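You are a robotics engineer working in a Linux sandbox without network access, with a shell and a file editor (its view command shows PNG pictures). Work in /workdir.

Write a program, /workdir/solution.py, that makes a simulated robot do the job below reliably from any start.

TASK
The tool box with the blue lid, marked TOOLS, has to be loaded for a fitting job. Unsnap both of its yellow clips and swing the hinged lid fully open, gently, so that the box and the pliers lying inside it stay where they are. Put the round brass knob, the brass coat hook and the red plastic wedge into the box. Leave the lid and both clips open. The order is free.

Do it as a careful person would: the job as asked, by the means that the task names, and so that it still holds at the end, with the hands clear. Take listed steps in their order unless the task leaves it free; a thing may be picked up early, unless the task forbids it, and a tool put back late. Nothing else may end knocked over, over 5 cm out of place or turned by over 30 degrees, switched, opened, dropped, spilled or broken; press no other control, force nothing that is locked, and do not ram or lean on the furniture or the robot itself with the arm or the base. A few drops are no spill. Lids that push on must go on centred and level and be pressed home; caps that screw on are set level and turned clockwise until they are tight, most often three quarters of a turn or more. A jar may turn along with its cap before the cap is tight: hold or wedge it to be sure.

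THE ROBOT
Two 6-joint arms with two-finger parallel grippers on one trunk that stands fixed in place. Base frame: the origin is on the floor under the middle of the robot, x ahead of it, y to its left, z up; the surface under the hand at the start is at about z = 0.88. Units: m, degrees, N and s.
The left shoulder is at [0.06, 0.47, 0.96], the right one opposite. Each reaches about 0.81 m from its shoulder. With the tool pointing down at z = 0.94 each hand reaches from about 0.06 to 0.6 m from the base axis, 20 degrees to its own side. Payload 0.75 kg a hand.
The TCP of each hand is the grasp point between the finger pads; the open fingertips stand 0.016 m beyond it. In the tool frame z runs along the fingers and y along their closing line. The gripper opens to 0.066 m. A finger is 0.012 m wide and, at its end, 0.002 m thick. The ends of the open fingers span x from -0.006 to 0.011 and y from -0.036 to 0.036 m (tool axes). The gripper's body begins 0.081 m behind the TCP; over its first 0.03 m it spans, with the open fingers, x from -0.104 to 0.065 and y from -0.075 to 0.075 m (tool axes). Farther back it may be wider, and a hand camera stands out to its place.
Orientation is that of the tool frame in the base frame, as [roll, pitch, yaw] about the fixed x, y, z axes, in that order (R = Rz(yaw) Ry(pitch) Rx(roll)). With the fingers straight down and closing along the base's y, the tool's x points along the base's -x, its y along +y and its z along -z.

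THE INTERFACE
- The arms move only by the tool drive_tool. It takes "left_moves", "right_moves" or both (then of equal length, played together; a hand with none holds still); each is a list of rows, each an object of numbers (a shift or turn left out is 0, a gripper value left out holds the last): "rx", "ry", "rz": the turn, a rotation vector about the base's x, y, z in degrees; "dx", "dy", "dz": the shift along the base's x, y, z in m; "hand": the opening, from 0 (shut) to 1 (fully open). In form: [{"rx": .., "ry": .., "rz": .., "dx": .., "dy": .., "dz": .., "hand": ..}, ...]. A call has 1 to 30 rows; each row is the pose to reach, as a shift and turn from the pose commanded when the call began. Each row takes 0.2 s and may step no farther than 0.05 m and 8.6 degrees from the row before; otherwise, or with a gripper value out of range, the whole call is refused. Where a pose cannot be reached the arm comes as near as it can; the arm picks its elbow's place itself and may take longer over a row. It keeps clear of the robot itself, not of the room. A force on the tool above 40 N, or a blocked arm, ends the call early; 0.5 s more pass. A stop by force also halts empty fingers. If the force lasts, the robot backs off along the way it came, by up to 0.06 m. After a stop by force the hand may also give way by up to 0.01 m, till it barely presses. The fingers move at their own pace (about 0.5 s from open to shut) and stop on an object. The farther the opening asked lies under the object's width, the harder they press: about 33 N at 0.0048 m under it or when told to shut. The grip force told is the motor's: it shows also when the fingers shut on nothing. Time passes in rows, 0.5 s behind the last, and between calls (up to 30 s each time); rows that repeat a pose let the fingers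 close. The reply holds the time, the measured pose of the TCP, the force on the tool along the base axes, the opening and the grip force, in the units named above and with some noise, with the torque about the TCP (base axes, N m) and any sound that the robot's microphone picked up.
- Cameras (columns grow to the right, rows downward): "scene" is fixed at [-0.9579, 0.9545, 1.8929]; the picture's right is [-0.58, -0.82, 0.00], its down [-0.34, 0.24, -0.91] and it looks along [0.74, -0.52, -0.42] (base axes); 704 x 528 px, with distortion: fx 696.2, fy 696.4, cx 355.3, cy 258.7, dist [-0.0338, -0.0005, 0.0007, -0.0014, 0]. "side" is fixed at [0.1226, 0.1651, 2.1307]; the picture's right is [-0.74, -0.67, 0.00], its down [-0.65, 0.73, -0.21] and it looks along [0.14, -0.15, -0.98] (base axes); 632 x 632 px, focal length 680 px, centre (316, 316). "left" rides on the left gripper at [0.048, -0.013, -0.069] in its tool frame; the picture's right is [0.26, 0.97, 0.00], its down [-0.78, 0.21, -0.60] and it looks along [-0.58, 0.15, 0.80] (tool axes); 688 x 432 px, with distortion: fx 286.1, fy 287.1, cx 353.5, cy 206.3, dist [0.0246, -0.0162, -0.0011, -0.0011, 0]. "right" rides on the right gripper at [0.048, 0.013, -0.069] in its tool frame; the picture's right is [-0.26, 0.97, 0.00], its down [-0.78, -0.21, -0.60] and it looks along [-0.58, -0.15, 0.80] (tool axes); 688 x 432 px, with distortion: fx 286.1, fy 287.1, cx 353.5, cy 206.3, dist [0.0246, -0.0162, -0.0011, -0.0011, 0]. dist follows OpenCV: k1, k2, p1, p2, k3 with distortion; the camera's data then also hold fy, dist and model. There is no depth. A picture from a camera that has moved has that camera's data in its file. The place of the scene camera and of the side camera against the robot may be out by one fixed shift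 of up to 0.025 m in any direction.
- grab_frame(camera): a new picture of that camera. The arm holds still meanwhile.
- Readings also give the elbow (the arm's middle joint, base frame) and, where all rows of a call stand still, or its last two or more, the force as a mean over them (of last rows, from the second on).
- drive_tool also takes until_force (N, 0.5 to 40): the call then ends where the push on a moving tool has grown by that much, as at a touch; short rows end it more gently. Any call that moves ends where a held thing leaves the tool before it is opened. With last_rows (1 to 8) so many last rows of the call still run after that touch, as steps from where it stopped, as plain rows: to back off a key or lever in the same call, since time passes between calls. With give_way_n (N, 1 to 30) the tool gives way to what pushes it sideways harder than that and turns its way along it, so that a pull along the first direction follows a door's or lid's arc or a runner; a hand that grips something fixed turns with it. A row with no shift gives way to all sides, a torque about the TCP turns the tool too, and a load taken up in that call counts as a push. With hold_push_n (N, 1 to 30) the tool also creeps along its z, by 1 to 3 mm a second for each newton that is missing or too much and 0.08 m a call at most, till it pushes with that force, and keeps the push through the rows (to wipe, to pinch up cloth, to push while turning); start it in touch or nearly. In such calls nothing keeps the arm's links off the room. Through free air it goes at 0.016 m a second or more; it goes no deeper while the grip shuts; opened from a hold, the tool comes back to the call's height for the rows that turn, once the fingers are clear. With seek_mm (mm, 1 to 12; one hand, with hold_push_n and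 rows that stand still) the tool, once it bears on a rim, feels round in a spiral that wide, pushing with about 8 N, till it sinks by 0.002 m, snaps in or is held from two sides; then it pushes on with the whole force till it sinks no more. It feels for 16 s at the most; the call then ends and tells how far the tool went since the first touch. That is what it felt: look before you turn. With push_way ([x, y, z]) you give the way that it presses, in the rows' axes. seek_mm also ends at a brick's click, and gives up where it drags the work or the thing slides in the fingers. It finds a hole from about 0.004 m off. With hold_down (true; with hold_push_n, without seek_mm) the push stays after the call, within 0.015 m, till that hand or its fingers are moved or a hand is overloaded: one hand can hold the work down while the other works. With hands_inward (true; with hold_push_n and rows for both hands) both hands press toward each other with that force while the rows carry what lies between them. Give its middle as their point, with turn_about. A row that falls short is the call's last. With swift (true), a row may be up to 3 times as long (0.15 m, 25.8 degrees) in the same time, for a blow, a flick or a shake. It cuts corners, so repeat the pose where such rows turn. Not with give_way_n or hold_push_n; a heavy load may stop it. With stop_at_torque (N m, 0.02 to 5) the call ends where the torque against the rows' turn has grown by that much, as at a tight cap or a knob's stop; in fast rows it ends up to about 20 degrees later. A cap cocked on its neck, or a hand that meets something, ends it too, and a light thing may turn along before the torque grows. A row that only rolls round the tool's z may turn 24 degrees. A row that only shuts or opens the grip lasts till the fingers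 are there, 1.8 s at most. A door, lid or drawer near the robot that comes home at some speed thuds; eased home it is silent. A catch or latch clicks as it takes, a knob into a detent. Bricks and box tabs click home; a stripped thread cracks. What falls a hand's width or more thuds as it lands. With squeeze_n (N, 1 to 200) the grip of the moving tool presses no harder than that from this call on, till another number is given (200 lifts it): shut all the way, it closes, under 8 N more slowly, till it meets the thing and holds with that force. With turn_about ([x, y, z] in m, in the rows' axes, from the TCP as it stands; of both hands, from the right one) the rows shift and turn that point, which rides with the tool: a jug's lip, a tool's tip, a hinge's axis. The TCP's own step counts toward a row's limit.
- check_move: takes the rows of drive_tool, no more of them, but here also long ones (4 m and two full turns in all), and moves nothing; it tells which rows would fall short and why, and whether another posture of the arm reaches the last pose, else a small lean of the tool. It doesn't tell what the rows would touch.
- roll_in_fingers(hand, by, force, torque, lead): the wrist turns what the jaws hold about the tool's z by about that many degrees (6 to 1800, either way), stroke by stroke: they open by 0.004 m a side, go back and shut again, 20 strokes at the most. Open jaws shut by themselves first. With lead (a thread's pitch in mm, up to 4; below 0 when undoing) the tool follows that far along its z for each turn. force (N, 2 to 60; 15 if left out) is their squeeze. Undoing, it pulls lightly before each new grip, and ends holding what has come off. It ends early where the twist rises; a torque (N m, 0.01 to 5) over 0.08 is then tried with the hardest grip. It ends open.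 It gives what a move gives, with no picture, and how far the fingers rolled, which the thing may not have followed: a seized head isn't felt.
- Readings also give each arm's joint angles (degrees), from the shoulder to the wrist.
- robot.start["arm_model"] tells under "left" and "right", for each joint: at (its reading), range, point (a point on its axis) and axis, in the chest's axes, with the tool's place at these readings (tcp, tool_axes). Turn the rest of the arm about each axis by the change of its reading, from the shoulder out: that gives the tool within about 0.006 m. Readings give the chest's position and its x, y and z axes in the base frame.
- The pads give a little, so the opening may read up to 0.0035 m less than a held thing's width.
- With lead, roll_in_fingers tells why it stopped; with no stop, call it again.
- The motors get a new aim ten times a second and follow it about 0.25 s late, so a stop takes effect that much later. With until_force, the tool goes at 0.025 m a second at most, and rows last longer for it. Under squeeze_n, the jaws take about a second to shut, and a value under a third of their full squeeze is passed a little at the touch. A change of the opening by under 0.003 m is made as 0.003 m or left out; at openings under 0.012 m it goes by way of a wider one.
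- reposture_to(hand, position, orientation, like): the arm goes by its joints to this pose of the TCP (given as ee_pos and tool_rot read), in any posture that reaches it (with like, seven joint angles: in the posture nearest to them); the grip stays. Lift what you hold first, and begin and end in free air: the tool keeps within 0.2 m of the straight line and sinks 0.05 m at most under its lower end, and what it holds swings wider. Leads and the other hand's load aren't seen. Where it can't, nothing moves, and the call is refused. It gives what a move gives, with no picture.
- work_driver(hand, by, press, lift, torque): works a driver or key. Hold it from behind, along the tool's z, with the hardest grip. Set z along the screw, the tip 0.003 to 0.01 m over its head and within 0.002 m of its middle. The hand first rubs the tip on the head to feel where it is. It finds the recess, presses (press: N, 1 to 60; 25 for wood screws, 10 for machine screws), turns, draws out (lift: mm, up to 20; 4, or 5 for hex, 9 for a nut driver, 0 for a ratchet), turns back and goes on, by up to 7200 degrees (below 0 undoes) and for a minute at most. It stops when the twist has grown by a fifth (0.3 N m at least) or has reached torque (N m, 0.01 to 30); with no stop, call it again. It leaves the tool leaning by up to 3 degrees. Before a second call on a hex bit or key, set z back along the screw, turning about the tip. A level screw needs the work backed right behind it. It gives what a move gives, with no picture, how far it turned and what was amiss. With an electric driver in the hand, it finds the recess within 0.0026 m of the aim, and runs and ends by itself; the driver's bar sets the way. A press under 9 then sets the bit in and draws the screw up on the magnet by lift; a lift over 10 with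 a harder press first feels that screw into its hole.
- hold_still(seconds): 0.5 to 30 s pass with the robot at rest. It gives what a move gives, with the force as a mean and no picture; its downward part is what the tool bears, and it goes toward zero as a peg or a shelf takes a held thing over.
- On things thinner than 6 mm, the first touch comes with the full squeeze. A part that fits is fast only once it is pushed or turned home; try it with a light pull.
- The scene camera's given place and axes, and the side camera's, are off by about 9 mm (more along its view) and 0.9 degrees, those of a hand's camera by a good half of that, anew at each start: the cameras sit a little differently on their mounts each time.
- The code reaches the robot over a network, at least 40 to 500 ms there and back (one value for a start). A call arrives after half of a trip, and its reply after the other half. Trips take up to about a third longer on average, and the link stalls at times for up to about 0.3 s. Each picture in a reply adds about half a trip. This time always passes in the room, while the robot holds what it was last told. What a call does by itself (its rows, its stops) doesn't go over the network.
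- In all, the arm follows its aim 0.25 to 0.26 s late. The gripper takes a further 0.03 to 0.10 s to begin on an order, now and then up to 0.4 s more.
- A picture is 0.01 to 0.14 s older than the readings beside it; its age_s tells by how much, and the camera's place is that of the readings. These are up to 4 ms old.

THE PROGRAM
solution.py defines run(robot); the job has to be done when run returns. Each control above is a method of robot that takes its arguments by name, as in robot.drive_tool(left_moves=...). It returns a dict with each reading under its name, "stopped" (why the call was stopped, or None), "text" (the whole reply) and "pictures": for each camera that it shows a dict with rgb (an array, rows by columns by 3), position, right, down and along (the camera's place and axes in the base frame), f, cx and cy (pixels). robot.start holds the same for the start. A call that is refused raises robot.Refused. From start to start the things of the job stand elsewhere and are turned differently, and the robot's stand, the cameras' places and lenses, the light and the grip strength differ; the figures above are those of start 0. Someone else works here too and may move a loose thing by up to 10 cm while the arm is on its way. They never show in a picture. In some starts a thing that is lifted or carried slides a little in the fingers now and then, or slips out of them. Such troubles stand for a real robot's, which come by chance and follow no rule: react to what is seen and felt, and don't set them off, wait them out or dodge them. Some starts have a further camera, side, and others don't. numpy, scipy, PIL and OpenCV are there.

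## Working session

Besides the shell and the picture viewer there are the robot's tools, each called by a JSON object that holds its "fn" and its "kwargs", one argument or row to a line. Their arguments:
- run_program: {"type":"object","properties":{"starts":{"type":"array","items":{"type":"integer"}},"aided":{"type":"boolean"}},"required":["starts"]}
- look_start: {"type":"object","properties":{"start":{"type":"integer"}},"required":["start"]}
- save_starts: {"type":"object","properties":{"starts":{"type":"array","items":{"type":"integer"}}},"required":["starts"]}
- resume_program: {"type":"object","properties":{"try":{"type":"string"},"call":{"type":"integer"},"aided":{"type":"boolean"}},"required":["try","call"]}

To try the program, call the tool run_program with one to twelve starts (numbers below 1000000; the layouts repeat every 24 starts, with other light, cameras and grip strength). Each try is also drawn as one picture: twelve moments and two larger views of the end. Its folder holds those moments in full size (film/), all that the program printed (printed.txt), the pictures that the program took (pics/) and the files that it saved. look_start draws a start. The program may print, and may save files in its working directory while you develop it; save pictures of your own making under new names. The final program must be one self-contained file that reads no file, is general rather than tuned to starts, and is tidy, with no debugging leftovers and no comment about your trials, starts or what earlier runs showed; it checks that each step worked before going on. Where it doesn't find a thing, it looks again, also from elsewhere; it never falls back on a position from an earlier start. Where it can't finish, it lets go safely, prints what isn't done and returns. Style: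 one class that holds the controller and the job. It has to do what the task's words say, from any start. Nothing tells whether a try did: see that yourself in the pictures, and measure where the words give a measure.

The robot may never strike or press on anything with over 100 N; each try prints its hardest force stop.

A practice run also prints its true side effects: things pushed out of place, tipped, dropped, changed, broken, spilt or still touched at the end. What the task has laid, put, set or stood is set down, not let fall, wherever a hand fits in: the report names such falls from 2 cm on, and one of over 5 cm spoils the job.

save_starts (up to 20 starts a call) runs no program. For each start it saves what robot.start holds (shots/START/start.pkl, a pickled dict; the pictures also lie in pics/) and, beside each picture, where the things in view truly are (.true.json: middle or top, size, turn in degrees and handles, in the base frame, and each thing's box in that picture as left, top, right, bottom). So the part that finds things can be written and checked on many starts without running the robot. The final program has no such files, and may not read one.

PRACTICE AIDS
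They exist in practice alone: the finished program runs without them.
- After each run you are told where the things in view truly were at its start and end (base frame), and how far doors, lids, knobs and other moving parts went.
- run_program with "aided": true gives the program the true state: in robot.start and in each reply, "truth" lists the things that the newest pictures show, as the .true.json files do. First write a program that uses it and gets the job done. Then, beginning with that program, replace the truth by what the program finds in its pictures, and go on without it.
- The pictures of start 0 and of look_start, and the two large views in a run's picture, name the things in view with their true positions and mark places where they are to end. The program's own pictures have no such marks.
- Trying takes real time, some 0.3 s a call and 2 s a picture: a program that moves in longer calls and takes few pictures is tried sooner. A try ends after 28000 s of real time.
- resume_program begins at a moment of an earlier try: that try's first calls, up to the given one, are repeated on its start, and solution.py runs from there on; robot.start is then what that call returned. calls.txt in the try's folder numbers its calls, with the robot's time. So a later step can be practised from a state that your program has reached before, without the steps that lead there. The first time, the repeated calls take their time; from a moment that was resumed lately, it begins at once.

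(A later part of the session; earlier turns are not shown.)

{"fn": "run_program", "kwargs": {
  "starts": [58,73,99,104,129,157,187,213,238,242,268,294]
}}

```text
start 58: the program ran to its end; ended at 388 s after 179 calls; force stops 0; side effects: none; picture: runs/021_start58/film.png
truly, at the start (base frame, m): tool box left latch middle [0.386, -0.08, 1.006], turned to 0.0 degrees (shut 0.0, open 90.0); tool box right latch middle [0.386, -0.32, 1.006], turned to 0.0 degrees (shut 0.0, open 90.0); tool box lid middle [0.503, -0.2, 1.048], turned to -0.0 degrees (shut 0.0, open 100.0); cabinet knob middle [0.441, -0.534, 0.892], turned -91.0 degrees; tool box middle [0.505, -0.2, 0.96], turned -90.0 degrees; coat hook middle [0.351, 0.111, 0.887], turned 25.0 degrees; levelling wedge middle [0.592, -0.609, 0.887], turned 78.0 degrees; screw cup middle [0.465, 0.36, 0.92], turned -90.0 degrees; parts cup middle [0.42, -0.76, 0.92], turned -90.0 degrees; small angle bracket drawer middle [0.717, -0.486, 1.1], slid to 0.0 (shut 0.0, open 0.111); tiny wire connector drawer middle [0.717, 0.374, 1.202], slid to 0.0 (shut 0.0, open 0.111); tiny metric fluted dowel drawer middle [0.717, 0.374, 1.1], slid to 0.0 (shut 0.0, open 0.111); small metric wall anchor drawer middle [0.717, -0.486, 1.034], slid to -0.0 (shut 0.0, open 0.111); large angle bracket drawer middle [0.717, -0.582, 1.1], slid to 0.0 (shut 0.0, open 0.111); large inch fluted dowel drawer middle [0.717, -0.344, 1.202], slid to -0.0 (shut 0.0, open 0.111); small metric wire connector middle [0.695, -0.651, 1.096], turned -92.0 degrees
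truly, at the end (base frame, m): tool box left latch middle [0.386, -0.075, 1.0], turned to 90.0 degrees (shut 0.0, open 90.0); tool box right latch middle [0.387, -0.328, 1.0], turned to 90.0 degrees (shut 0.0, open 90.0); tool box lid middle [0.618, -0.201, 1.146], turned to 90.2 degrees (shut 0.0, open 100.0); cabinet knob middle [0.557, -0.248, 0.897], turned -96.0 degrees; tool box middle [0.505, -0.201, 0.96], turned -90.0 degrees; coat hook middle [0.51, -0.068, 0.892], turned 88.0 degrees; levelling wedge middle [0.553, -0.336, 0.892], turned -48.0 degrees; screw cup middle [0.465, 0.36, 0.92], turned -90.0 degrees; parts cup middle [0.42, -0.76, 0.92], turned -90.0 degrees; small angle bracket drawer middle [0.717, -0.486, 1.1], slid to 0.0 (shut 0.0, open 0.111); small metric wall anchor drawer middle [0.717, -0.486, 1.034], slid to -0.0 (shut 0.0, open 0.111); tiny wire connector drawer middle [0.717, 0.374, 1.202], slid to 0.0 (shut 0.0, open 0.111); large angle bracket drawer middle [0.717, -0.582, 1.1], slid to 0.0 (shut 0.0, open 0.111); tiny metric fluted dowel drawer middle [0.717, 0.374, 1.1], slid to 0.0 (shut 0.0, open 0.111); small metric wire connector middle [0.695, -0.651, 1.096], turned -92.0 degrees; large inch fluted dowel drawer middle [0.717, -0.344, 1.202], slid to -0.0 (shut 0.0, open 0.111)
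truly, parts that move: tool box left latch turns from 0 (shut) to 90 (open) degrees: 0 at the start, 0 to 90 on the way, 90 at the end; tool box right latch turns from 0 (shut) to 90 (open) degrees: 0 at the start, 0 to 90 on the way, 90 at the end; tool box lid turns from 0 (shut) to 100 (open) degrees: -0 at the start, -0 to 90.2 on the way, 90.2 at the end; small angle bracket drawer slides from 0 (shut) to 111 (open) mm: 0 at the start, 0 to 0 on the way, 0 at the end; tiny wire connector drawer slides from 0 (shut) to 111 (open) mm: 0 at the start, 0 to 0 on the way, 0 at the end; tiny metric fluted dowel drawer slides from 0 (shut) to 111 (open) mm: 0 at the start, 0 to 0 on the way, 0 at the end; small metric wall anchor drawer slides from 0 (shut) to 111 (open) mm: -0 at the start, -0 to -0 on the way, -0 at the end; large angle bracket drawer slides from 0 (shut) to 111 (open) mm: 0 at the start, 0 to 0 on the way, 0 at the end
The box is open and loaded.

start 73: the program ran to its end; ended at 321 s after 158 calls; force stops 0; side effects: none; picture: runs/021_start73/film.png
truly, at the start (base frame, m): tool box left latch middle [0.291, 0.061, 1.006], turned to 0.0 degrees (shut 0.0, open 90.0); tool box right latch middle [0.291, -0.179, 1.006], turned to 0.0 degrees (shut 0.0, open 90.0); tool box lid middle [0.408, -0.059, 1.048], turned to -0.0 degrees (shut 0.0, open 100.0); cabinet knob middle [0.382, -0.343, 0.892], turned -174.0 degrees; tool box middle [0.41, -0.059, 0.96], turned -90.0 degrees; coat hook middle [0.308, 0.238, 0.887], turned -34.0 degrees; levelling wedge middle [0.373, -0.516, 0.887], turned 119.0 degrees; screw cup middle [0.37, 0.501, 0.92], turned -90.0 degrees; parts cup middle [0.37, -0.66, 0.92], turned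 -90.0 degrees; tiny wire connector drawer middle [0.667, 0.474, 1.202], slid to 0.0 (shut 0.0, open 0.111); tiny metric fluted dowel drawer middle [0.667, 0.474, 1.1], slid to 0.0 (shut 0.0, open 0.111); large angle bracket drawer middle [0.667, -0.482, 1.1], slid to 0.0 (shut 0.0, open 0.111); large metric shelf pin middle [0.618, -0.475, 0.959], turned 95.0 degrees; small wire connector drawer middle [0.667, 0.378, 1.202], slid to 0.0 (shut 0.0, open 0.111); small angle bracket drawer middle [0.667, -0.386, 1.1], slid to 0.0 (shut 0.0, open 0.111); small metric fluted dowel drawer middle [0.667, 0.378, 1.1], slid to 0.0 (shut 0.0, open 0.111)
truly, at the end (base frame, m): tool box left latch middle [0.292, 0.066, 1.0], turned to 90.0 degrees (shut 0.0, open 90.0); tool box right latch middle [0.292, -0.186, 1.0], turned to 90.0 degrees (shut 0.0, open 90.0); tool box lid middle [0.541, -0.059, 1.143], turned to 100.0 degrees (shut 0.0, open 100.0); cabinet knob middle [0.39, 0.066, 0.897], turned -151.0 degrees; tool box middle [0.411, -0.059, 0.96], turned -90.0 degrees; coat hook middle [0.455, 0.075, 0.892], turned 61.0 degrees; levelling wedge middle [0.455, -0.192, 0.892], turned 125.0 degrees; pliers middle [0.403, -0.06, 0.893], turned -90.0 degrees; screw cup middle [0.37, 0.501, 0.92], turned -90.0 degrees; parts cup middle [0.37, -0.66, 0.92], turned -90.0 degrees; large angle bracket drawer middle [0.667, -0.482, 1.1], slid to 0.0 (shut 0.0, open 0.111); large metric shelf pin middle [0.618, -0.475, 0.959], turned 95.0 degrees; small angle bracket drawer middle [0.667, -0.386, 1.1], slid to 0.0 (shut 0.0, open 0.111); tiny wire connector drawer middle [0.667, 0.474, 1.202], slid to 0.0 (shut 0.0, open 0.111); tiny metric fluted dowel drawer middle [0.667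, 0.474, 1.1], slid to 0.0 (shut 0.0, open 0.111); large metric wall anchor drawer middle [0.667, -0.482, 1.034], slid to -0.0 (shut 0.0, open 0.111)
truly, parts that move: tool box left latch turns from 0 (shut) to 90 (open) degrees: 0 at the start, 0 to 90 on the way, 90 at the end; tool box right latch turns from 0 (shut) to 90 (open) degrees: 0 at the start, 0 to 90 on the way, 90 at the end; tool box lid turns from 0 (shut) to 100 (open) degrees: -0 at the start, -0 to 100 on the way, 100 at the end; tiny wire connector drawer slides from 0 (shut) to 111 (open) mm: 0 at the start, 0 to 0 on the way, 0 at the end; tiny metric fluted dowel drawer slides from 0 (shut) to 111 (open) mm: 0 at the start, 0 to 0 on the way, 0 at the end; large angle bracket drawer slides from 0 (shut) to 111 (open) mm: 0 at the start, 0 to 0 on the way, 0 at the end; small wire connector drawer slides from 0 (shut) to 111 (open) mm: 0 at the start, 0 to 0 on the way, 0 at the end; small angle bracket drawer slides from 0 (shut) to 111 (open) mm: 0 at the start, 0 to 0 on the way, 0 at the end
The box is open and loaded.

start 99: the program ran to its end; ended at 348 s after 168 calls; force stops 0; side effects: none; picture: runs/021_start99/film.png
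truly, at the start (base frame, m): tool box left latch middle [0.252, 0.17, 1.006], turned to 0.0 degrees (shut 0.0, open 90.0); tool box right latch middle [0.252, -0.07, 1.006], turned to 0.0 degrees (shut 0.0, open 90.0); tool box lid middle [0.369, 0.05, 1.048], turned to -0.0 degrees (shut 0.0, open 100.0); cabinet knob middle [0.278, -0.258, 0.892], turned 71.0 degrees; tool box middle [0.371, 0.05, 0.96], turned -90.0 degrees; coat hook middle [0.444, 0.376, 0.887], turned -96.0 degrees; levelling wedge middle [0.536, -0.366, 0.887], turned 155.0 degrees; parts cup middle [0.37, -0.51, 0.92], turned -90.0 degrees; screw cup middle [0.331, 0.61, 0.92], turned -90.0 degrees; medium inch hex nut middle [0.622, 0.433, 1.325], turned 94.0 degrees; medium wire connector drawer middle [0.667, 0.432, 1.202], slid to 0.0 (shut 0.0, open 0.111); medium metric fluted dowel drawer middle [0.667, 0.432, 1.1], slid to -0.0 (shut 0.0, open 0.111); small metric wire connector drawer middle [0.667, -0.428, 1.1], slid to 0.0 (shut 0.0, open 0.111); small wire connector drawer middle [0.667, 0.528, 1.202], slid to 0.0 (shut 0.0, open 0.111); small metric fluted dowel drawer middle [0.667, 0.528, 1.1], slid to 0.0 (shut 0.0, open 0.111); large metric wire connector drawer middle [0.667, -0.524, 1.1], slid to 0.0 (shut 0.0, open 0.111)
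truly, at the end (base frame, m): tool box left latch middle [0.254, 0.177, 1.0], turned to 90.0 degrees (shut 0.0, open 90.0); tool box right latch middle [0.253, -0.075, 1.0], turned to 90.0 degrees (shut 0.0, open 90.0); tool box lid middle [0.503, 0.05, 1.143], turned to 100.0 degrees (shut 0.0, open 100.0); cabinet knob middle [0.394, -0.072, 0.897], turned -100.0 degrees; tool box middle [0.372, 0.051, 0.96], turned -90.0 degrees; coat hook middle [0.374, 0.18, 0.892], turned 89.0 degrees; levelling wedge middle [0.322, -0.033, 0.892], turned -56.0 degrees; pliers middle [0.365, 0.05, 0.893], turned -90.0 degrees; parts cup middle [0.37, -0.51, 0.92], turned -90.0 degrees; screw cup middle [0.331, 0.61, 0.92], turned -90.0 degrees; medium inch hex nut middle [0.622, 0.433, 1.325], turned 94.0 degrees; medium wire connector drawer middle [0.667, 0.432, 1.202], slid to 0.0 (shut 0.0, open 0.111); small metric wire connector drawer middle [0.667, -0.428, 1.1], slid to 0.0 (shut 0.0, open 0.111); small wire connector drawer middle [0.667, 0.528, 1.202], slid to 0.0 (shut 0.0, open 0.111); medium metric fluted dowel drawer middle [0.667, 0.432, 1.1], slid to -0.0 (shut 0.0, open 0.111); large metric wire connector drawer middle [0.667, -0.524, 1.1], slid to 0.0 (shut 0.0, open 0.111)
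truly, parts that move: tool box left latch turns from 0 (shut) to 90 (open) degrees: 0 at the start, 0 to 90 on the way, 90 at the end; tool box right latch turns from 0 (shut) to 90 (open) degrees: 0 at the start, 0 to 90 on the way, 90 at the end; tool box lid turns from 0 (shut) to 100 (open) degrees: -0 at the start, -0 to 100 on the way, 100 at the end; medium wire connector drawer slides from 0 (shut) to 111 (open) mm: 0 at the start, 0 to 0 on the way, 0 at the end; medium metric fluted dowel drawer slides from 0 (shut) to 111 (open) mm: -0 at the start, -0 to -0 on the way, -0 at the end; small metric wire connector drawer slides from 0 (shut) to 111 (open) mm: 0 at the start, 0 to 0 on the way, 0 at the end; small wire connector drawer slides from 0 (shut) to 111 (open) mm: 0 at the start, 0 to 0 on the way, 0 at the end; small metric fluted dowel drawer slides from 0 (shut) to 111 (open) mm: 0 at the start, 0 to 0 on the way, 0 at the end
The box is open and loaded.

start 104: the program ran to its end; ended at 307 s after 159 calls; force stops 0; side effects: none; picture: runs/021_start104/film.png
truly, at the start (base frame, m): tool box left latch middle [0.232, 0.07, 1.006], turned to 0.0 degrees (shut 0.0, open 90.0); tool box right latch middle [0.232, -0.17, 1.006], turned to 0.0 degrees (shut 0.0, open 90.0); tool box lid middle [0.349, -0.05, 1.048], turned to -0.0 degrees (shut 0.0, open 100.0); cabinet knob middle [0.282, -0.353, 0.892], turned 7.0 degrees; tool box middle [0.351, -0.05, 0.96], turned -90.0 degrees; coat hook middle [0.327, 0.326, 0.887], turned 19.0 degrees; levelling wedge middle [0.46, -0.4, 0.887], turned 56.0 degrees; screw cup middle [0.311, 0.51, 0.92], turned -90.0 degrees; parts cup middle [0.37, -0.61, 0.92], turned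 -90.0 degrees; small wire connector drawer middle [0.667, 0.428, 1.202], slid to 0.0 (shut 0.0, open 0.111); tiny wire connector drawer middle [0.667, 0.524, 1.202], slid to 0.0 (shut 0.0, open 0.111); large angle bracket drawer middle [0.667, -0.432, 1.1], slid to 0.0 (shut 0.0, open 0.111); small metric fluted dowel drawer middle [0.667, 0.428, 1.1], slid to 0.0 (shut 0.0, open 0.111); tiny metric fluted dowel drawer middle [0.667, 0.524, 1.1], slid to 0.0 (shut 0.0, open 0.111); small metric wire connector drawer middle [0.667, -0.528, 1.1], slid to 0.0 (shut 0.0, open 0.111); large metric shelf pin middle [0.618, -0.425, 0.959], turned 95.0 degrees
truly, at the end (base frame, m): tool box left latch middle [0.233, 0.076, 1.0], turned to 90.0 degrees (shut 0.0, open 90.0); tool box right latch middle [0.233, -0.176, 1.0], turned to 90.0 degrees (shut 0.0, open 90.0); tool box lid middle [0.482, -0.05, 1.143], turned to 100.0 degrees (shut 0.0, open 100.0); cabinet knob middle [0.366, -0.187, 0.897], turned -135.0 degrees; tool box middle [0.352, -0.05, 0.96], turned -90.0 degrees; coat hook middle [0.359, 0.081, 0.892], turned 91.0 degrees; levelling wedge middle [0.307, -0.182, 0.892], turned -123.0 degrees; pliers middle [0.344, -0.051, 0.893], turned -90.0 degrees; screw cup middle [0.311, 0.51, 0.92], turned -90.0 degrees; parts cup middle [0.37, -0.61, 0.92], turned -90.0 degrees; large angle bracket drawer middle [0.667, -0.432, 1.1], slid to 0.0 (shut 0.0, open 0.111); small metric wire connector drawer middle [0.667, -0.528, 1.1], slid to 0.0 (shut 0.0, open 0.111); large metric shelf pin middle [0.618, -0.425, 0.959], turned 95.0 degrees; small wire connector drawer middle [0.667, 0.428, 1.202], slid to 0.0 (shut 0.0, open 0.111); tiny wire connector drawer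 middle [0.667, 0.524, 1.202], slid to 0.0 (shut 0.0, open 0.111); small metric fluted dowel drawer middle [0.667, 0.428, 1.1], slid to 0.0 (shut 0.0, open 0.111)
truly, parts that move: tool box left latch turns from 0 (shut) to 90 (open) degrees: 0 at the start, 0 to 90 on the way, 90 at the end; tool box right latch turns from 0 (shut) to 90 (open) degrees: 0 at the start, 0 to 90 on the way, 90 at the end; tool box lid turns from 0 (shut) to 100 (open) degrees: -0 at the start, -0 to 100 on the way, 100 at the end; small wire connector drawer slides from 0 (shut) to 111 (open) mm: 0 at the start, 0 to 0 on the way, 0 at the end; tiny wire connector drawer slides from 0 (shut) to 111 (open) mm: 0 at the start, 0 to 0 on the way, 0 at the end; large angle bracket drawer slides from 0 (shut) to 111 (open) mm: 0 at the start, 0 to 0 on the way, 0 at the end; small metric fluted dowel drawer slides from 0 (shut) to 111 (open) mm: 0 at the start, 0 to 0 on the way, 0 at the end; tiny metric fluted dowel drawer slides from 0 (shut) to 111 (open) mm: 0 at the start, 0 to 0 on the way, 0 at the end
The box is open and loaded.

start 129: the program ran to its end; ended at 332 s after 160 calls; force stops 0; side effects: none; picture: runs/021_start129/film.png
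truly, at the start (base frame, m): tool box left latch middle [0.253, 0.17, 1.006], turned to 0.0 degrees (shut 0.0, open 90.0); tool box right latch middle [0.253, -0.07, 1.006], turned to 0.0 degrees (shut 0.0, open 90.0); tool box lid middle [0.37, 0.05, 1.048], turned to -0.0 degrees (shut 0.0, open 100.0); cabinet knob middle [0.335, -0.294, 0.892], turned 89.0 degrees; tool box middle [0.372, 0.05, 0.96], turned -90.0 degrees; coat hook middle [0.405, 0.409, 0.887], turned -62.0 degrees; levelling wedge middle [0.451, -0.27, 0.887], turned -52.0 degrees; parts cup middle [0.37, -0.51, 0.92], turned -90.0 degrees; screw cup middle [0.332, 0.61, 0.92], turned -90.0 degrees; small door bumper middle [0.641, 0.528, 1.259], turned 86.0 degrees; medium loose tenon middle [0.636, 0.452, 1.025], turned -7.0 degrees; large angle bracket middle [0.635, -0.315, 1.102], turned 9.0 degrees; large angle bracket middle [0.633, -0.351, 1.102], turned -172.0 degrees; medium wire connector drawer middle [0.667, 0.432, 1.202], slid to 0.0 (shut 0.0, open 0.111); medium metric fluted dowel drawer middle [0.667, 0.432, 1.1], slid to -0.0 (shut 0.0, open 0.111); small wire connector drawer middle [0.667, 0.528, 1.202], slid to 0.0 (shut 0.0, open 0.111)
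truly, at the end (base frame, m): tool box left latch middle [0.255, 0.175, 1.0], turned to 90.0 degrees (shut 0.0, open 90.0); tool box right latch middle [0.254, -0.077, 1.0], turned to 90.0 degrees (shut 0.0, open 90.0); tool box lid middle [0.504, 0.049, 1.143], turned to 100.0 degrees (shut 0.0, open 100.0); cabinet knob middle [0.423, 0.001, 0.897], turned 4.0 degrees; tool box middle [0.373, 0.049, 0.96], turned -90.0 degrees; coat hook middle [0.371, 0.178, 0.892], turned 90.0 degrees; levelling wedge middle [0.411, -0.075, 0.892], turned 82.0 degrees; pliers middle [0.366, 0.048, 0.893], turned -89.0 degrees; parts cup middle [0.37, -0.51, 0.92], turned -90.0 degrees; screw cup middle [0.332, 0.61, 0.92], turned -90.0 degrees; medium loose tenon middle [0.636, 0.452, 1.025], turned -7.0 degrees; small door bumper middle [0.641, 0.528, 1.259], turned 86.0 degrees; medium wire connector drawer middle [0.667, 0.432, 1.202], slid to 0.0 (shut 0.0, open 0.111); medium metric fluted dowel drawer middle [0.667, 0.432, 1.1], slid to -0.0 (shut 0.0, open 0.111); large angle bracket middle [0.633, -0.351, 1.102], turned -172.0 degrees; large angle bracket middle [0.635, -0.315, 1.102], turned 9.0 degrees
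truly, parts that move: tool box left latch turns from 0 (shut) to 90 (open) degrees: 0 at the start, 0 to 90 on the way, 90 at the end; tool box right latch turns from 0 (shut) to 90 (open) degrees: 0 at the start, 0 to 90 on the way, 90 at the end; tool box lid turns from 0 (shut) to 100 (open) degrees: -0 at the start, -0 to 100 on the way, 100 at the end; medium wire connector drawer slides from 0 (shut) to 111 (open) mm: 0 at the start, 0 to 0 on the way, 0 at the end; medium metric fluted dowel drawer slides from 0 (shut) to 111 (open) mm: -0 at the start, -0 to -0 on the way, -0 at the end; small wire connector drawer slides from 0 (shut) to 111 (open) mm: 0 at the start, 0 to 0 on the way, 0 at the end; small door bumper drawer slides from 0 (shut) to 111 (open) mm: -0 at the start, -0 to -0 on the way, -0 at the end; tiny wire connector drawer slides from 0 (shut) to 111 (open) mm: 0 at the start, 0 to 0 on the way, 0 at the end
The box is open and loaded.

start 157: the program ran to its end; ended at 348 s after 170 calls; force stops 0; side effects: none; picture: runs/021_start157/film.png
truly, at the start (base frame, m): tool box left latch middle [0.291, 0.207, 1.006], turned to 0.0 degrees (shut 0.0, open 90.0); tool box right latch middle [0.291, -0.033, 1.006], turned to 0.0 degrees (shut 0.0, open 90.0); tool box lid middle [0.408, 0.087, 1.048], turned to -0.0 degrees (shut 0.0, open 100.0); cabinet knob middle [0.397, -0.214, 0.892], turned -38.0 degrees; tool box middle [0.41, 0.087, 0.96], turned -90.0 degrees; coat hook middle [0.291, 0.394, 0.887], turned 178.0 degrees; levelling wedge middle [0.484, -0.212, 0.887], turned -2.0 degrees; parts cup middle [0.37, -0.51, 0.92], turned -90.0 degrees; screw cup middle [0.37, 0.647, 0.92], turned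 -90.0 degrees; large angle bracket middle [0.635, -0.315, 1.102], turned 9.0 degrees; medium wire connector drawer middle [0.667, 0.432, 1.202], slid to 0.0 (shut 0.0, open 0.111); medium metric fluted dowel drawer middle [0.667, 0.432, 1.1], slid to -0.0 (shut 0.0, open 0.111); small metric wire connector drawer middle [0.667, -0.428, 1.1], slid to 0.0 (shut 0.0, open 0.111); small wire connector drawer middle [0.667, 0.528, 1.202], slid to 0.0 (shut 0.0, open 0.111); large metric wire connector drawer middle [0.667, -0.524, 1.1], slid to 0.0 (shut 0.0, open 0.111); small metric fluted dowel drawer middle [0.667, 0.528, 1.1], slid to 0.0 (shut 0.0, open 0.111)
truly, at the end (base frame, m): tool box left latch middle [0.294, 0.214, 1.0], turned to 90.0 degrees (shut 0.0, open 90.0); tool box right latch middle [0.292, -0.038, 1.0], turned to 90.0 degrees (shut 0.0, open 90.0); tool box lid middle [0.543, 0.086, 1.143], turned to 100.0 degrees (shut 0.0, open 100.0); cabinet knob middle [0.466, 0.034, 0.897], turned -43.0 degrees; tool box middle [0.412, 0.087, 0.96], turned -90.0 degrees; coat hook middle [0.412, 0.22, 0.892], turned 88.0 degrees; levelling wedge middle [0.458, -0.046, 0.892], turned -87.0 degrees; pliers middle [0.404, 0.086, 0.893], turned -90.0 degrees; parts cup middle [0.37, -0.51, 0.92], turned -90.0 degrees; screw cup middle [0.37, 0.647, 0.92], turned -90.0 degrees; medium wire connector drawer middle [0.667, 0.432, 1.202], slid to 0.0 (shut 0.0, open 0.111); medium metric fluted dowel drawer middle [0.667, 0.432, 1.1], slid to -0.0 (shut 0.0, open 0.111); large angle bracket middle [0.635, -0.315, 1.102], turned 9.0 degrees; small wire connector drawer middle [0.667, 0.528, 1.202], slid to 0.0 (shut 0.0, open 0.111); small metric fluted dowel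 drawer middle [0.667, 0.528, 1.1], slid to 0.0 (shut 0.0, open 0.111); small metric wire connector drawer middle [0.667, -0.428, 1.1], slid to 0.0 (shut 0.0, open 0.111)
truly, parts that move: tool box left latch turns from 0 (shut) to 90 (open) degrees: 0 at the start, 0 to 90 on the way, 90 at the end; tool box right latch turns from 0 (shut) to 90 (open) degrees: 0 at the start, 0 to 90 on the way, 90 at the end; tool box lid turns from 0 (shut) to 100 (open) degrees: -0 at the start, -0 to 100 on the way, 100 at the end; medium wire connector drawer slides from 0 (shut) to 111 (open) mm: 0 at the start, 0 to 0 on the way, 0 at the end; medium metric fluted dowel drawer slides from 0 (shut) to 111 (open) mm: -0 at the start, -0 to -0 on the way, -0 at the end; small metric wire connector drawer slides from 0 (shut) to 111 (open) mm: 0 at the start, 0 to 0 on the way, 0 at the end; small wire connector drawer slides from 0 (shut) to 111 (open) mm: 0 at the start, 0 to 0 on the way, 0 at the end; large metric wire connector drawer slides from 0 (shut) to 111 (open) mm: 0 at the start, 0 to 0 on the way, 0 at the end
The box is open and loaded.

start 187: the program ran to its end; ended at 382 s after 169 calls; force stops 0; side effects: none; picture: runs/021_start187/film.png
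truly, at the start (base frame, m): tool box left latch middle [0.341, -0.003, 1.006], turned to 0.0 degrees (shut 0.0, open 90.0); tool box right latch middle [0.341, -0.243, 1.006], turned to 0.0 degrees (shut 0.0, open 90.0); tool box lid middle [0.458, -0.123, 1.048], turned to -0.0 degrees (shut 0.0, open 100.0); cabinet knob middle [0.35, -0.401, 0.892], turned -140.0 degrees; tool box middle [0.46, -0.123, 0.96], turned -90.0 degrees; coat hook middle [0.451, 0.165, 0.887], turned -173.0 degrees; levelling wedge middle [0.487, -0.467, 0.887], turned -132.0 degrees; screw cup middle [0.42, 0.437, 0.92], turned -90.0 degrees; parts cup middle [0.42, -0.61, 0.92], turned -90.0 degrees; large angle bracket middle [0.685, -0.415, 1.102], turned 9.0 degrees; large angle bracket middle [0.683, -0.451, 1.102], turned -172.0 degrees; small wire connector drawer middle [0.717, 0.428, 1.202], slid to 0.0 (shut 0.0, open 0.111); small metric fluted dowel drawer middle [0.717, 0.428, 1.1], slid to 0.0 (shut 0.0, open 0.111); tiny wire connector drawer middle [0.717, 0.524, 1.202], slid to 0.0 (shut 0.0, open 0.111); large angle bracket drawer middle [0.717, -0.432, 1.1], slid to 0.0 (shut 0.0, open 0.111); tiny metric fluted dowel drawer middle [0.717, 0.524, 1.1], slid to 0.0 (shut 0.0, open 0.111)
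truly, at the end (base frame, m): tool box left latch middle [0.343, 0.003, 1.0], turned to 90.0 degrees (shut 0.0, open 90.0); tool box right latch middle [0.343, -0.249, 1.0], turned to 90.0 degrees (shut 0.0, open 90.0); tool box lid middle [0.592, -0.123, 1.143], turned to 100.0 degrees (shut 0.0, open 100.0); cabinet knob middle [0.437, -0.246, 0.897], turned 21.0 degrees; tool box middle [0.462, -0.123, 0.96], turned -90.0 degrees; coat hook middle [0.456, 0.01, 0.892], turned -86.0 degrees; levelling wedge middle [0.504, -0.246, 0.892], turned 60.0 degrees; pliers middle [0.454, -0.124, 0.893], turned -90.0 degrees; screw cup middle [0.42, 0.437, 0.92], turned -90.0 degrees; parts cup middle [0.42, -0.61, 0.92], turned -90.0 degrees; large angle bracket middle [0.685, -0.415, 1.102], turned 9.0 degrees; large angle bracket middle [0.683, -0.451, 1.102], turned -172.0 degrees; small wire connector drawer middle [0.717, 0.428, 1.202], slid to 0.0 (shut 0.0, open 0.111); tiny wire connector drawer middle [0.717, 0.524, 1.202], slid to 0.0 (shut 0.0, open 0.111); large angle bracket drawer middle [0.717, -0.432, 1.1], slid to 0.0 (shut 0.0, open 0.111); small metric fluted dowel drawer middle [0.717, 0.428, 1.1], slid to 0.0 (shut 0.0, open 0.111)
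truly, parts that move: tool box left latch turns from 0 (shut) to 90 (open) degrees: 0 at the start, 0 to 90 on the way, 90 at the end; tool box right latch turns from 0 (shut) to 90 (open) degrees: 0 at the start, 0 to 90 on the way, 90 at the end; tool box lid turns from 0 (shut) to 100 (open) degrees: -0 at the start, -0 to 100 on the way, 100 at the end; small wire connector drawer slides from 0 (shut) to 111 (open) mm: 0 at the start, 0 to 0 on the way, 0 at the end; small metric fluted dowel drawer slides from 0 (shut) to 111 (open) mm: 0 at the start, 0 to 0 on the way, 0 at the end; tiny wire connector drawer slides from 0 (shut) to 111 (open) mm: 0 at the start, 0 to 0 on the way, 0 at the end; large angle bracket drawer slides from 0 (shut) to 111 (open) mm: 0 at the start, 0 to 0 on the way, 0 at the end; tiny metric fluted dowel drawer slides from 0 (shut) to 111 (open) mm: 0 at the start, 0 to 0 on the way, 0 at the end
The box is open and loaded.

start 213: the program ran to its end; ended at 576 s after 251 calls; force stops 4, the hardest at 40 N; side effects: none; picture: runs/021_start213/film.png
truly, at the start (base frame, m): tool box left latch middle [0.291, 0.217, 1.006], turned to 0.0 degrees (shut 0.0, open 90.0); tool box right latch middle [0.291, -0.023, 1.006], turned to 0.0 degrees (shut 0.0, open 90.0); tool box lid middle [0.408, 0.097, 1.048], turned to -0.0 degrees (shut 0.0, open 100.0); cabinet knob middle [0.41, -0.226, 0.892], turned 78.0 degrees; tool box middle [0.41, 0.097, 0.96], turned -90.0 degrees; coat hook middle [0.363, 0.393, 0.887], turned 177.0 degrees; levelling wedge middle [0.549, -0.295, 0.887], turned -10.0 degrees; parts cup middle [0.37, -0.51, 0.92], turned -90.0 degrees; screw cup middle [0.37, 0.657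, 0.92], turned -90.0 degrees; medium loose tenon middle [0.636, 0.41, 1.025], turned -176.0 degrees; small loose tenon middle [0.64, 0.511, 1.024], turned -176.0 degrees; large angle bracket middle [0.635, -0.315, 1.102], turned 9.0 degrees; medium wire connector drawer middle [0.667, 0.432, 1.202], slid to 0.0 (shut 0.0, open 0.111); medium metric fluted dowel drawer middle [0.667, 0.432, 1.1], slid to -0.0 (shut 0.0, open 0.111); small metric wire connector drawer middle [0.667, -0.428, 1.1], slid to 0.0 (shut 0.0, open 0.111); large metric wire connector drawer middle [0.667, -0.524, 1.1], slid to 0.0 (shut 0.0, open 0.111)
truly, at the end (base frame, m): tool box left latch middle [0.303, 0.215, 1.0], turned to 90.0 degrees (shut 0.0, open 90.0); tool box right latch middle [0.314, -0.037, 1.0], turned to 90.0 degrees (shut 0.0, open 90.0); tool box lid middle [0.552, 0.099, 1.144], turned to 97.3 degrees (shut 0.0, open 100.0); cabinet knob middle [0.447, -0.023, 0.897], turned 90.0 degrees; tool box middle [0.427, 0.094, 0.96], turned -88.0 degrees; coat hook middle [0.41, 0.238, 0.892], turned -91.0 degrees; levelling wedge middle [0.482, 0.037, 0.9], turned 51.0 degrees; pliers middle [0.419, 0.093, 0.893], turned -88.0 degrees; parts cup middle [0.37, -0.51, 0.92], turned -90.0 degrees; screw cup middle [0.37, 0.657, 0.92], turned -90.0 degrees; large angle bracket middle [0.635, -0.315, 1.102], turned 9.0 degrees; medium loose tenon middle [0.636, 0.41, 1.025], turned -176.0 degrees; small loose tenon middle [0.64, 0.511, 1.024], turned -176.0 degrees; small metric wire connector drawer middle [0.667, -0.428, 1.1], slid to 0.0 (shut 0.0, open 0.111); medium wire connector drawer middle [0.667, 0.432, 1.202], slid to 0.0 (shut 0.0, open 0.111); medium metric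 fluted dowel drawer middle [0.667, 0.432, 1.1], slid to -0.0 (shut 0.0, open 0.111)
truly, parts that move: tool box left latch turns from 0 (shut) to 90 (open) degrees: 0 at the start, 0 to 90 on the way, 90 at the end; tool box right latch turns from 0 (shut) to 90 (open) degrees: 0 at the start, 0 to 90 on the way, 90 at the end; tool box lid turns from 0 (shut) to 100 (open) degrees: -0 at the start, -0 to 100 on the way, 97.3 at the end; medium wire connector drawer slides from 0 (shut) to 111 (open) mm: 0 at the start, 0 to 0 on the way, 0 at the end; medium metric fluted dowel drawer slides from 0 (shut) to 111 (open) mm: -0 at the start, -0 to -0 on the way, -0 at the end; small metric wire connector drawer slides from 0 (shut) to 111 (open) mm: 0 at the start, 0 to 0 on the way, 0 at the end; large metric wire connector drawer slides from 0 (shut) to 111 (open) mm: 0 at the start, 0 to 0 on the way, 0 at the end; small wire connector drawer slides from 0 (shut) to 111 (open) mm: 0 at the start, 0 to 0 on the way, 0 at the end
Trying again, as a move was stopped in row 4 (right hand): the force on the tool passed its limit at 40 N (the readings are from after the stop); the commanded pose is now the measured one.
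Trying again, as a move was stopped in row 4 (right hand): the force on the tool passed its limit at 40 N (the readings are from after the stop); the commanded pose is now the measured one.
Trying again, as a move was stopped in row 4 (right hand): the force on the tool passed its limit at 40 N (the readings are from after the stop); the commanded pose is now the measured one.
Trying again, as a move was stopped in row 4 (right hand): the force on the tool passed its limit at 40 N (the readings are from after the stop); the commanded pose is now the measured one.
The box is open and loaded.

start 238: the program ran to its end; ended at 282 s after 154 calls; force stops 0; side effects: none; picture: runs/021_start238/film.png
truly, at the start (base frame, m): tool box left latch middle [0.291, 0.192, 1.006], turned to 0.0 degrees (shut 0.0, open 90.0); tool box right latch middle [0.291, -0.048, 1.006], turned to 0.0 degrees (shut 0.0, open 90.0); tool box lid middle [0.408, 0.072, 1.048], turned to -0.0 degrees (shut 0.0, open 100.0); cabinet knob middle [0.378, -0.292, 0.892], turned 148.0 degrees; tool box middle [0.41, 0.072, 0.96], turned -90.0 degrees; coat hook middle [0.371, 0.404, 0.887], turned -90.0 degrees; levelling wedge middle [0.53, -0.39, 0.887], turned -28.0 degrees; parts cup middle [0.37, -0.56, 0.92], turned -90.0 degrees; screw cup middle [0.37, 0.632, 0.92], turned -90.0 degrees; large angle bracket middle [0.635, -0.365, 1.102], turned 9.0 degrees; large angle bracket middle [0.633, -0.401, 1.102], turned -172.0 degrees; small wire connector drawer middle [0.667, 0.478, 1.202], slid to 0.0 (shut 0.0, open 0.111); small metric fluted dowel drawer middle [0.667, 0.478, 1.1], slid to 0.0 (shut 0.0, open 0.111); small metric wire connector drawer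 middle [0.667, -0.478, 1.1], slid to 0.0 (shut 0.0, open 0.111); medium wire connector drawer middle [0.667, 0.382, 1.202], slid to 0.0 (shut 0.0, open 0.111); medium metric fluted dowel drawer middle [0.667, 0.382, 1.1], slid to -0.0 (shut 0.0, open 0.111)
truly, at the end (base frame, m): tool box left latch middle [0.293, 0.201, 1.0], turned to 90.0 degrees (shut 0.0, open 90.0); tool box right latch middle [0.291, -0.051, 1.0], turned to 90.0 degrees (shut 0.0, open 90.0); tool box lid middle [0.541, 0.073, 1.143], turned to 100.0 degrees (shut 0.0, open 100.0); cabinet knob middle [0.473, 0.036, 0.897], turned 72.0 degrees; tool box middle [0.411, 0.074, 0.96], turned -90.0 degrees; coat hook middle [0.407, 0.202, 0.892], turned 88.0 degrees; levelling wedge middle [0.45, -0.056, 0.892], turned -53.0 degrees; pliers middle [0.403, 0.073, 0.893], turned -90.0 degrees; parts cup middle [0.37, -0.56, 0.92], turned -90.0 degrees; screw cup middle [0.37, 0.632, 0.92], turned -90.0 degrees; large angle bracket middle [0.635, -0.365, 1.102], turned 9.0 degrees; large angle bracket middle [0.633, -0.401, 1.102], turned -172.0 degrees; small wire connector drawer middle [0.667, 0.478, 1.202], slid to 0.0 (shut 0.0, open 0.111); small metric fluted dowel drawer middle [0.667, 0.478, 1.1], slid to 0.0 (shut 0.0, open 0.111); small metric wire connector drawer middle [0.667, -0.478, 1.1], slid to 0.0 (shut 0.0, open 0.111); medium wire connector drawer middle [0.667, 0.382, 1.202], slid to 0.0 (shut 0.0, open 0.111)
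truly, parts that move: tool box left latch turns from 0 (shut) to 90 (open) degrees: 0 at the start, 0 to 90 on the way, 90 at the end; tool box right latch turns from 0 (shut) to 90 (open) degrees: 0 at the start, 0 to 90 on the way, 90 at the end; tool box lid turns from 0 (shut) to 100 (open) degrees: -0 at the start, -0 to 100 on the way, 100 at the end; small wire connector drawer slides from 0 (shut) to 111 (open) mm: 0 at the start, 0 to 0 on the way, 0 at the end; small metric fluted dowel drawer slides from 0 (shut) to 111 (open) mm: 0 at the start, 0 to 0 on the way, 0 at the end; small metric wire connector drawer slides from 0 (shut) to 111 (open) mm: 0 at the start, 0 to 0 on the way, 0 at the end; medium wire connector drawer slides from 0 (shut) to 111 (open) mm: 0 at the start, 0 to 0 on the way, 0 at the end; medium metric fluted dowel drawer slides from 0 (shut) to 111 (open) mm: -0 at the start, -0 to -0 on the way, -0 at the end
The box is open and loaded.

start 242: the program ran to its end; ended at 326 s after 156 calls; force stops 0; side effects: none; picture: runs/021_start242/film.png
truly, at the start (base frame, m): tool box left latch middle [0.291, -0.003, 1.006], turned to 0.0 degrees (shut 0.0, open 90.0); tool box right latch middle [0.291, -0.243, 1.006], turned to 0.0 degrees (shut 0.0, open 90.0); tool box lid middle [0.408, -0.123, 1.048], turned to -0.0 degrees (shut 0.0, open 100.0); cabinet knob middle [0.431, -0.408, 0.892], turned -166.0 degrees; tool box middle [0.41, -0.123, 0.96], turned -90.0 degrees; coat hook middle [0.4, 0.314, 0.887], turned 138.0 degrees; levelling wedge middle [0.514, -0.553, 0.887], turned -16.0 degrees; screw cup middle [0.37, 0.437, 0.92], turned -90.0 degrees; parts cup middle [0.37, -0.61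, 0.92], turned -90.0 degrees; small angle bracket middle [0.617, -0.316, 1.098], turned -86.0 degrees; small wire connector drawer middle [0.667, 0.428, 1.202], slid to 0.0 (shut 0.0, open 0.111); tiny wire connector drawer middle [0.667, 0.524, 1.202], slid to 0.0 (shut 0.0, open 0.111); large angle bracket drawer middle [0.667, -0.432, 1.1], slid to 0.0 (shut 0.0, open 0.111); small metric fluted dowel drawer middle [0.667, 0.428, 1.1], slid to 0.0 (shut 0.0, open 0.111); tiny metric fluted dowel drawer middle [0.667, 0.524, 1.1], slid to 0.0 (shut 0.0, open 0.111); small metric wire connector drawer middle [0.667, -0.528, 1.1], slid to 0.0 (shut 0.0, open 0.111)
truly, at the end (base frame, m): tool box left latch middle [0.293, 0.001, 1.0], turned to 90.0 degrees (shut 0.0, open 90.0); tool box right latch middle [0.294, -0.251, 1.0], turned to 90.0 degrees (shut 0.0, open 90.0); tool box lid middle [0.543, -0.124, 1.143], turned to 100.0 degrees (shut 0.0, open 100.0); cabinet knob middle [0.395, 0.0, 0.897], turned -133.0 degrees; tool box middle [0.412, -0.124, 0.96], turned -90.0 degrees; coat hook middle [0.465, -0.008, 0.892], turned 51.0 degrees; levelling wedge middle [0.455, -0.255, 0.892], turned -53.0 degrees; pliers middle [0.405, -0.125, 0.893], turned -90.0 degrees; screw cup middle [0.37, 0.437, 0.92], turned -90.0 degrees; parts cup middle [0.37, -0.61, 0.92], turned -90.0 degrees; small angle bracket middle [0.617, -0.316, 1.098], turned -86.0 degrees; large angle bracket drawer middle [0.667, -0.432, 1.1], slid to 0.0 (shut 0.0, open 0.111); small metric wire connector drawer middle [0.667, -0.528, 1.1], slid to 0.0 (shut 0.0, open 0.111); small metric fluted dowel drawer middle [0.667, 0.428, 1.1], slid to 0.0 (shut 0.0, open 0.111); tiny metric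 fluted dowel drawer middle [0.667, 0.524, 1.1], slid to 0.0 (shut 0.0, open 0.111); small wire connector drawer middle [0.667, 0.428, 1.202], slid to 0.0 (shut 0.0, open 0.111)
truly, parts that move: tool box left latch turns from 0 (shut) to 90 (open) degrees: 0 at the start, 0 to 90 on the way, 90 at the end; tool box right latch turns from 0 (shut) to 90 (open) degrees: 0 at the start, 0 to 90 on the way, 90 at the end; tool box lid turns from 0 (shut) to 100 (open) degrees: -0 at the start, -0 to 100 on the way, 100 at the end; small wire connector drawer slides from 0 (shut) to 111 (open) mm: 0 at the start, 0 to 0 on the way, 0 at the end; tiny wire connector drawer slides from 0 (shut) to 111 (open) mm: 0 at the start, 0 to 0 on the way, 0 at the end; large angle bracket drawer slides from 0 (shut) to 111 (open) mm: 0 at the start, 0 to 0 on the way, 0 at the end; small metric fluted dowel drawer slides from 0 (shut) to 111 (open) mm: 0 at the start, 0 to 0 on the way, 0 at the end; tiny metric fluted dowel drawer slides from 0 (shut) to 111 (open) mm: 0 at the start, 0 to 0 on the way, 0 at the end
The box is open and loaded.

start 268: the program ran to its end; ended at 318 s after 156 calls; force stops 0; side effects: none; picture: runs/021_start268/film.png
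truly, at the start (base frame, m): tool box left latch middle [0.291, 0.193, 1.006], turned to 0.0 degrees (shut 0.0, open 90.0); tool box right latch middle [0.291, -0.047, 1.006], turned to 0.0 degrees (shut 0.0, open 90.0); tool box lid middle [0.408, 0.073, 1.048], turned to -0.0 degrees (shut 0.0, open 100.0); cabinet knob middle [0.358, -0.26, 0.892], turned 35.0 degrees; tool box middle [0.41, 0.073, 0.96], turned -90.0 degrees; coat hook middle [0.331, 0.36, 0.887], turned -178.0 degrees; levelling wedge middle [0.443, -0.337, 0.887], turned 179.0 degrees; parts cup middle [0.37, -0.56, 0.92], turned -90.0 degrees; screw cup middle [0.37, 0.633, 0.92], turned -90.0 degrees; large angle bracket middle [0.635, -0.365, 1.102], turned 9.0 degrees; large angle bracket middle [0.633, -0.401, 1.102], turned -172.0 degrees; small wire connector drawer middle [0.667, 0.478, 1.202], slid to 0.0 (shut 0.0, open 0.111); small metric fluted dowel drawer middle [0.667, 0.478, 1.1], slid to 0.0 (shut 0.0, open 0.111); small metric wire connector drawer middle [0.667, -0.478, 1.1], slid to 0.0 (shut 0.0, open 0.111); medium wire connector drawer middle [0.667, 0.382, 1.202], slid to 0.0 (shut 0.0, open 0.111); medium metric fluted dowel drawer middle [0.667, 0.382, 1.1], slid to -0.0 (shut 0.0, open 0.111)
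truly, at the end (base frame, m): tool box left latch middle [0.294, 0.201, 1.0], turned to 90.0 degrees (shut 0.0, open 90.0); tool box right latch middle [0.293, -0.051, 1.0], turned to 90.0 degrees (shut 0.0, open 90.0); tool box lid middle [0.543, 0.074, 1.143], turned to 100.0 degrees (shut 0.0, open 100.0); cabinet knob middle [0.472, 0.043, 0.897], turned -48.0 degrees; tool box middle [0.413, 0.074, 0.96], turned -90.0 degrees; coat hook middle [0.448, 0.211, 0.892], turned -125.0 degrees; levelling wedge middle [0.46, -0.037, 0.892], turned 74.0 degrees; pliers middle [0.405, 0.073, 0.893], turned -90.0 degrees; parts cup middle [0.37, -0.56, 0.92], turned -90.0 degrees; screw cup middle [0.37, 0.633, 0.92], turned -90.0 degrees; large angle bracket middle [0.635, -0.365, 1.102], turned 9.0 degrees; large angle bracket middle [0.633, -0.401, 1.102], turned -172.0 degrees; small wire connector drawer middle [0.667, 0.478, 1.202], slid to 0.0 (shut 0.0, open 0.111); small metric fluted dowel drawer middle [0.667, 0.478, 1.1], slid to 0.0 (shut 0.0, open 0.111); small metric wire connector drawer middle [0.667, -0.478, 1.1], slid to 0.0 (shut 0.0, open 0.111); medium wire connector drawer middle [0.667, 0.382, 1.202], slid to 0.0 (shut 0.0, open 0.111)
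truly, parts that move: tool box left latch turns from 0 (shut) to 90 (open) degrees: 0 at the start, 0 to 90 on the way, 90 at the end; tool box right latch turns from 0 (shut) to 90 (open) degrees: 0 at the start, 0 to 90 on the way, 90 at the end; tool box lid turns from 0 (shut) to 100 (open) degrees: -0 at the start, -0 to 100 on the way, 100 at the end; small wire connector drawer slides from 0 (shut) to 111 (open) mm: 0 at the start, 0 to 0 on the way, 0 at the end; small metric fluted dowel drawer slides from 0 (shut) to 111 (open) mm: 0 at the start, 0 to 0 on the way, 0 at the end; small metric wire connector drawer slides from 0 (shut) to 111 (open) mm: 0 at the start, 0 to 0 on the way, 0 at the end; medium wire connector drawer slides from 0 (shut) to 111 (open) mm: 0 at the start, 0 to 0 on the way, 0 at the end; medium metric fluted dowel drawer slides from 0 (shut) to 111 (open) mm: -0 at the start, -0 to -0 on the way, -0 at the end
The box is open and loaded.

start 294: the program ran to its end; ended at 298 s after 160 calls; force stops 0; side effects: none; picture: runs/021_start294/film.png
truly, at the start (base frame, m): tool box left latch middle [0.291, 0.063, 1.006], turned to 0.0 degrees (shut 0.0, open 90.0); tool box right latch middle [0.291, -0.177, 1.006], turned to 0.0 degrees (shut 0.0, open 90.0); tool box lid middle [0.408, -0.057, 1.048], turned to -0.0 degrees (shut 0.0, open 100.0); cabinet knob middle [0.35, -0.367, 0.892], turned 28.0 degrees; tool box middle [0.41, -0.057, 0.96], turned -90.0 degrees; coat hook middle [0.327, 0.283, 0.887], turned 98.0 degrees; levelling wedge middle [0.45, -0.431, 0.887], turned 102.0 degrees; screw cup middle [0.37, 0.503, 0.92], turned -90.0 degrees; parts cup middle [0.37, -0.56, 0.92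], turned -90.0 degrees; large angle bracket middle [0.635, -0.365, 1.102], turned 9.0 degrees; small wire connector drawer middle [0.667, 0.478, 1.202], slid to 0.0 (shut 0.0, open 0.111); small metric fluted dowel drawer middle [0.667, 0.478, 1.1], slid to 0.0 (shut 0.0, open 0.111); small metric wire connector drawer middle [0.667, -0.478, 1.1], slid to 0.0 (shut 0.0, open 0.111); medium wire connector drawer middle [0.667, 0.382, 1.202], slid to 0.0 (shut 0.0, open 0.111); tiny wire connector drawer middle [0.667, 0.574, 1.202], slid to 0.0 (shut 0.0, open 0.111); large angle bracket drawer middle [0.667, -0.382, 1.1], slid to 0.0 (shut 0.0, open 0.111)
truly, at the end (base frame, m): tool box left latch middle [0.293, 0.07, 1.0], turned to 90.0 degrees (shut 0.0, open 90.0); tool box right latch middle [0.293, -0.182, 1.0], turned to 90.0 degrees (shut 0.0, open 90.0); tool box lid middle [0.542, -0.056, 1.143], turned to 100.0 degrees (shut 0.0, open 100.0); cabinet knob middle [0.413, 0.062, 0.897], turned -6.0 degrees; tool box middle [0.412, -0.056, 0.96], turned -90.0 degrees; coat hook middle [0.464, -0.09, 0.892], turned -88.0 degrees; levelling wedge middle [0.452, -0.184, 0.892], turned -56.0 degrees; pliers middle [0.406, -0.058, 0.893], turned -89.0 degrees; screw cup middle [0.37, 0.503, 0.92], turned -90.0 degrees; parts cup middle [0.37, -0.56, 0.92], turned -90.0 degrees; large angle bracket middle [0.635, -0.365, 1.102], turned 9.0 degrees; small metric wire connector drawer middle [0.667, -0.478, 1.1], slid to 0.0 (shut 0.0, open 0.111); small wire connector drawer middle [0.667, 0.478, 1.202], slid to 0.0 (shut 0.0, open 0.111); small metric fluted dowel drawer middle [0.667, 0.478, 1.1], slid to 0.0 (shut 0.0, open 0.111); large angle bracket drawer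 middle [0.667, -0.382, 1.1], slid to 0.0 (shut 0.0, open 0.111); medium wire connector drawer middle [0.667, 0.382, 1.202], slid to 0.0 (shut 0.0, open 0.111)
truly, parts that move: tool box left latch turns from 0 (shut) to 90 (open) degrees: 0 at the start, 0 to 90 on the way, 90 at the end; tool box right latch turns from 0 (shut) to 90 (open) degrees: 0 at the start, 0 to 90 on the way, 90 at the end; tool box lid turns from 0 (shut) to 100 (open) degrees: -0 at the start, -0 to 100 on the way, 100 at the end; small wire connector drawer slides from 0 (shut) to 111 (open) mm: 0 at the start, 0 to 0 on the way, 0 at the end; small metric fluted dowel drawer slides from 0 (shut) to 111 (open) mm: 0 at the start, 0 to 0 on the way, 0 at the end; small metric wire connector drawer slides from 0 (shut) to 111 (open) mm: 0 at the start, 0 to 0 on the way, 0 at the end; medium wire connector drawer slides from 0 (shut) to 111 (open) mm: 0 at the start, 0 to 0 on the way, 0 at the end; tiny wire connector drawer slides from 0 (shut) to 111 (open) mm: 0 at the start, 0 to 0 on the way, 0 at the end
Trying again, as a move was stopped in row 6 (left hand): the held thing left the tool; the commanded pose is now the measured one.
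The box is open and loaded.
```

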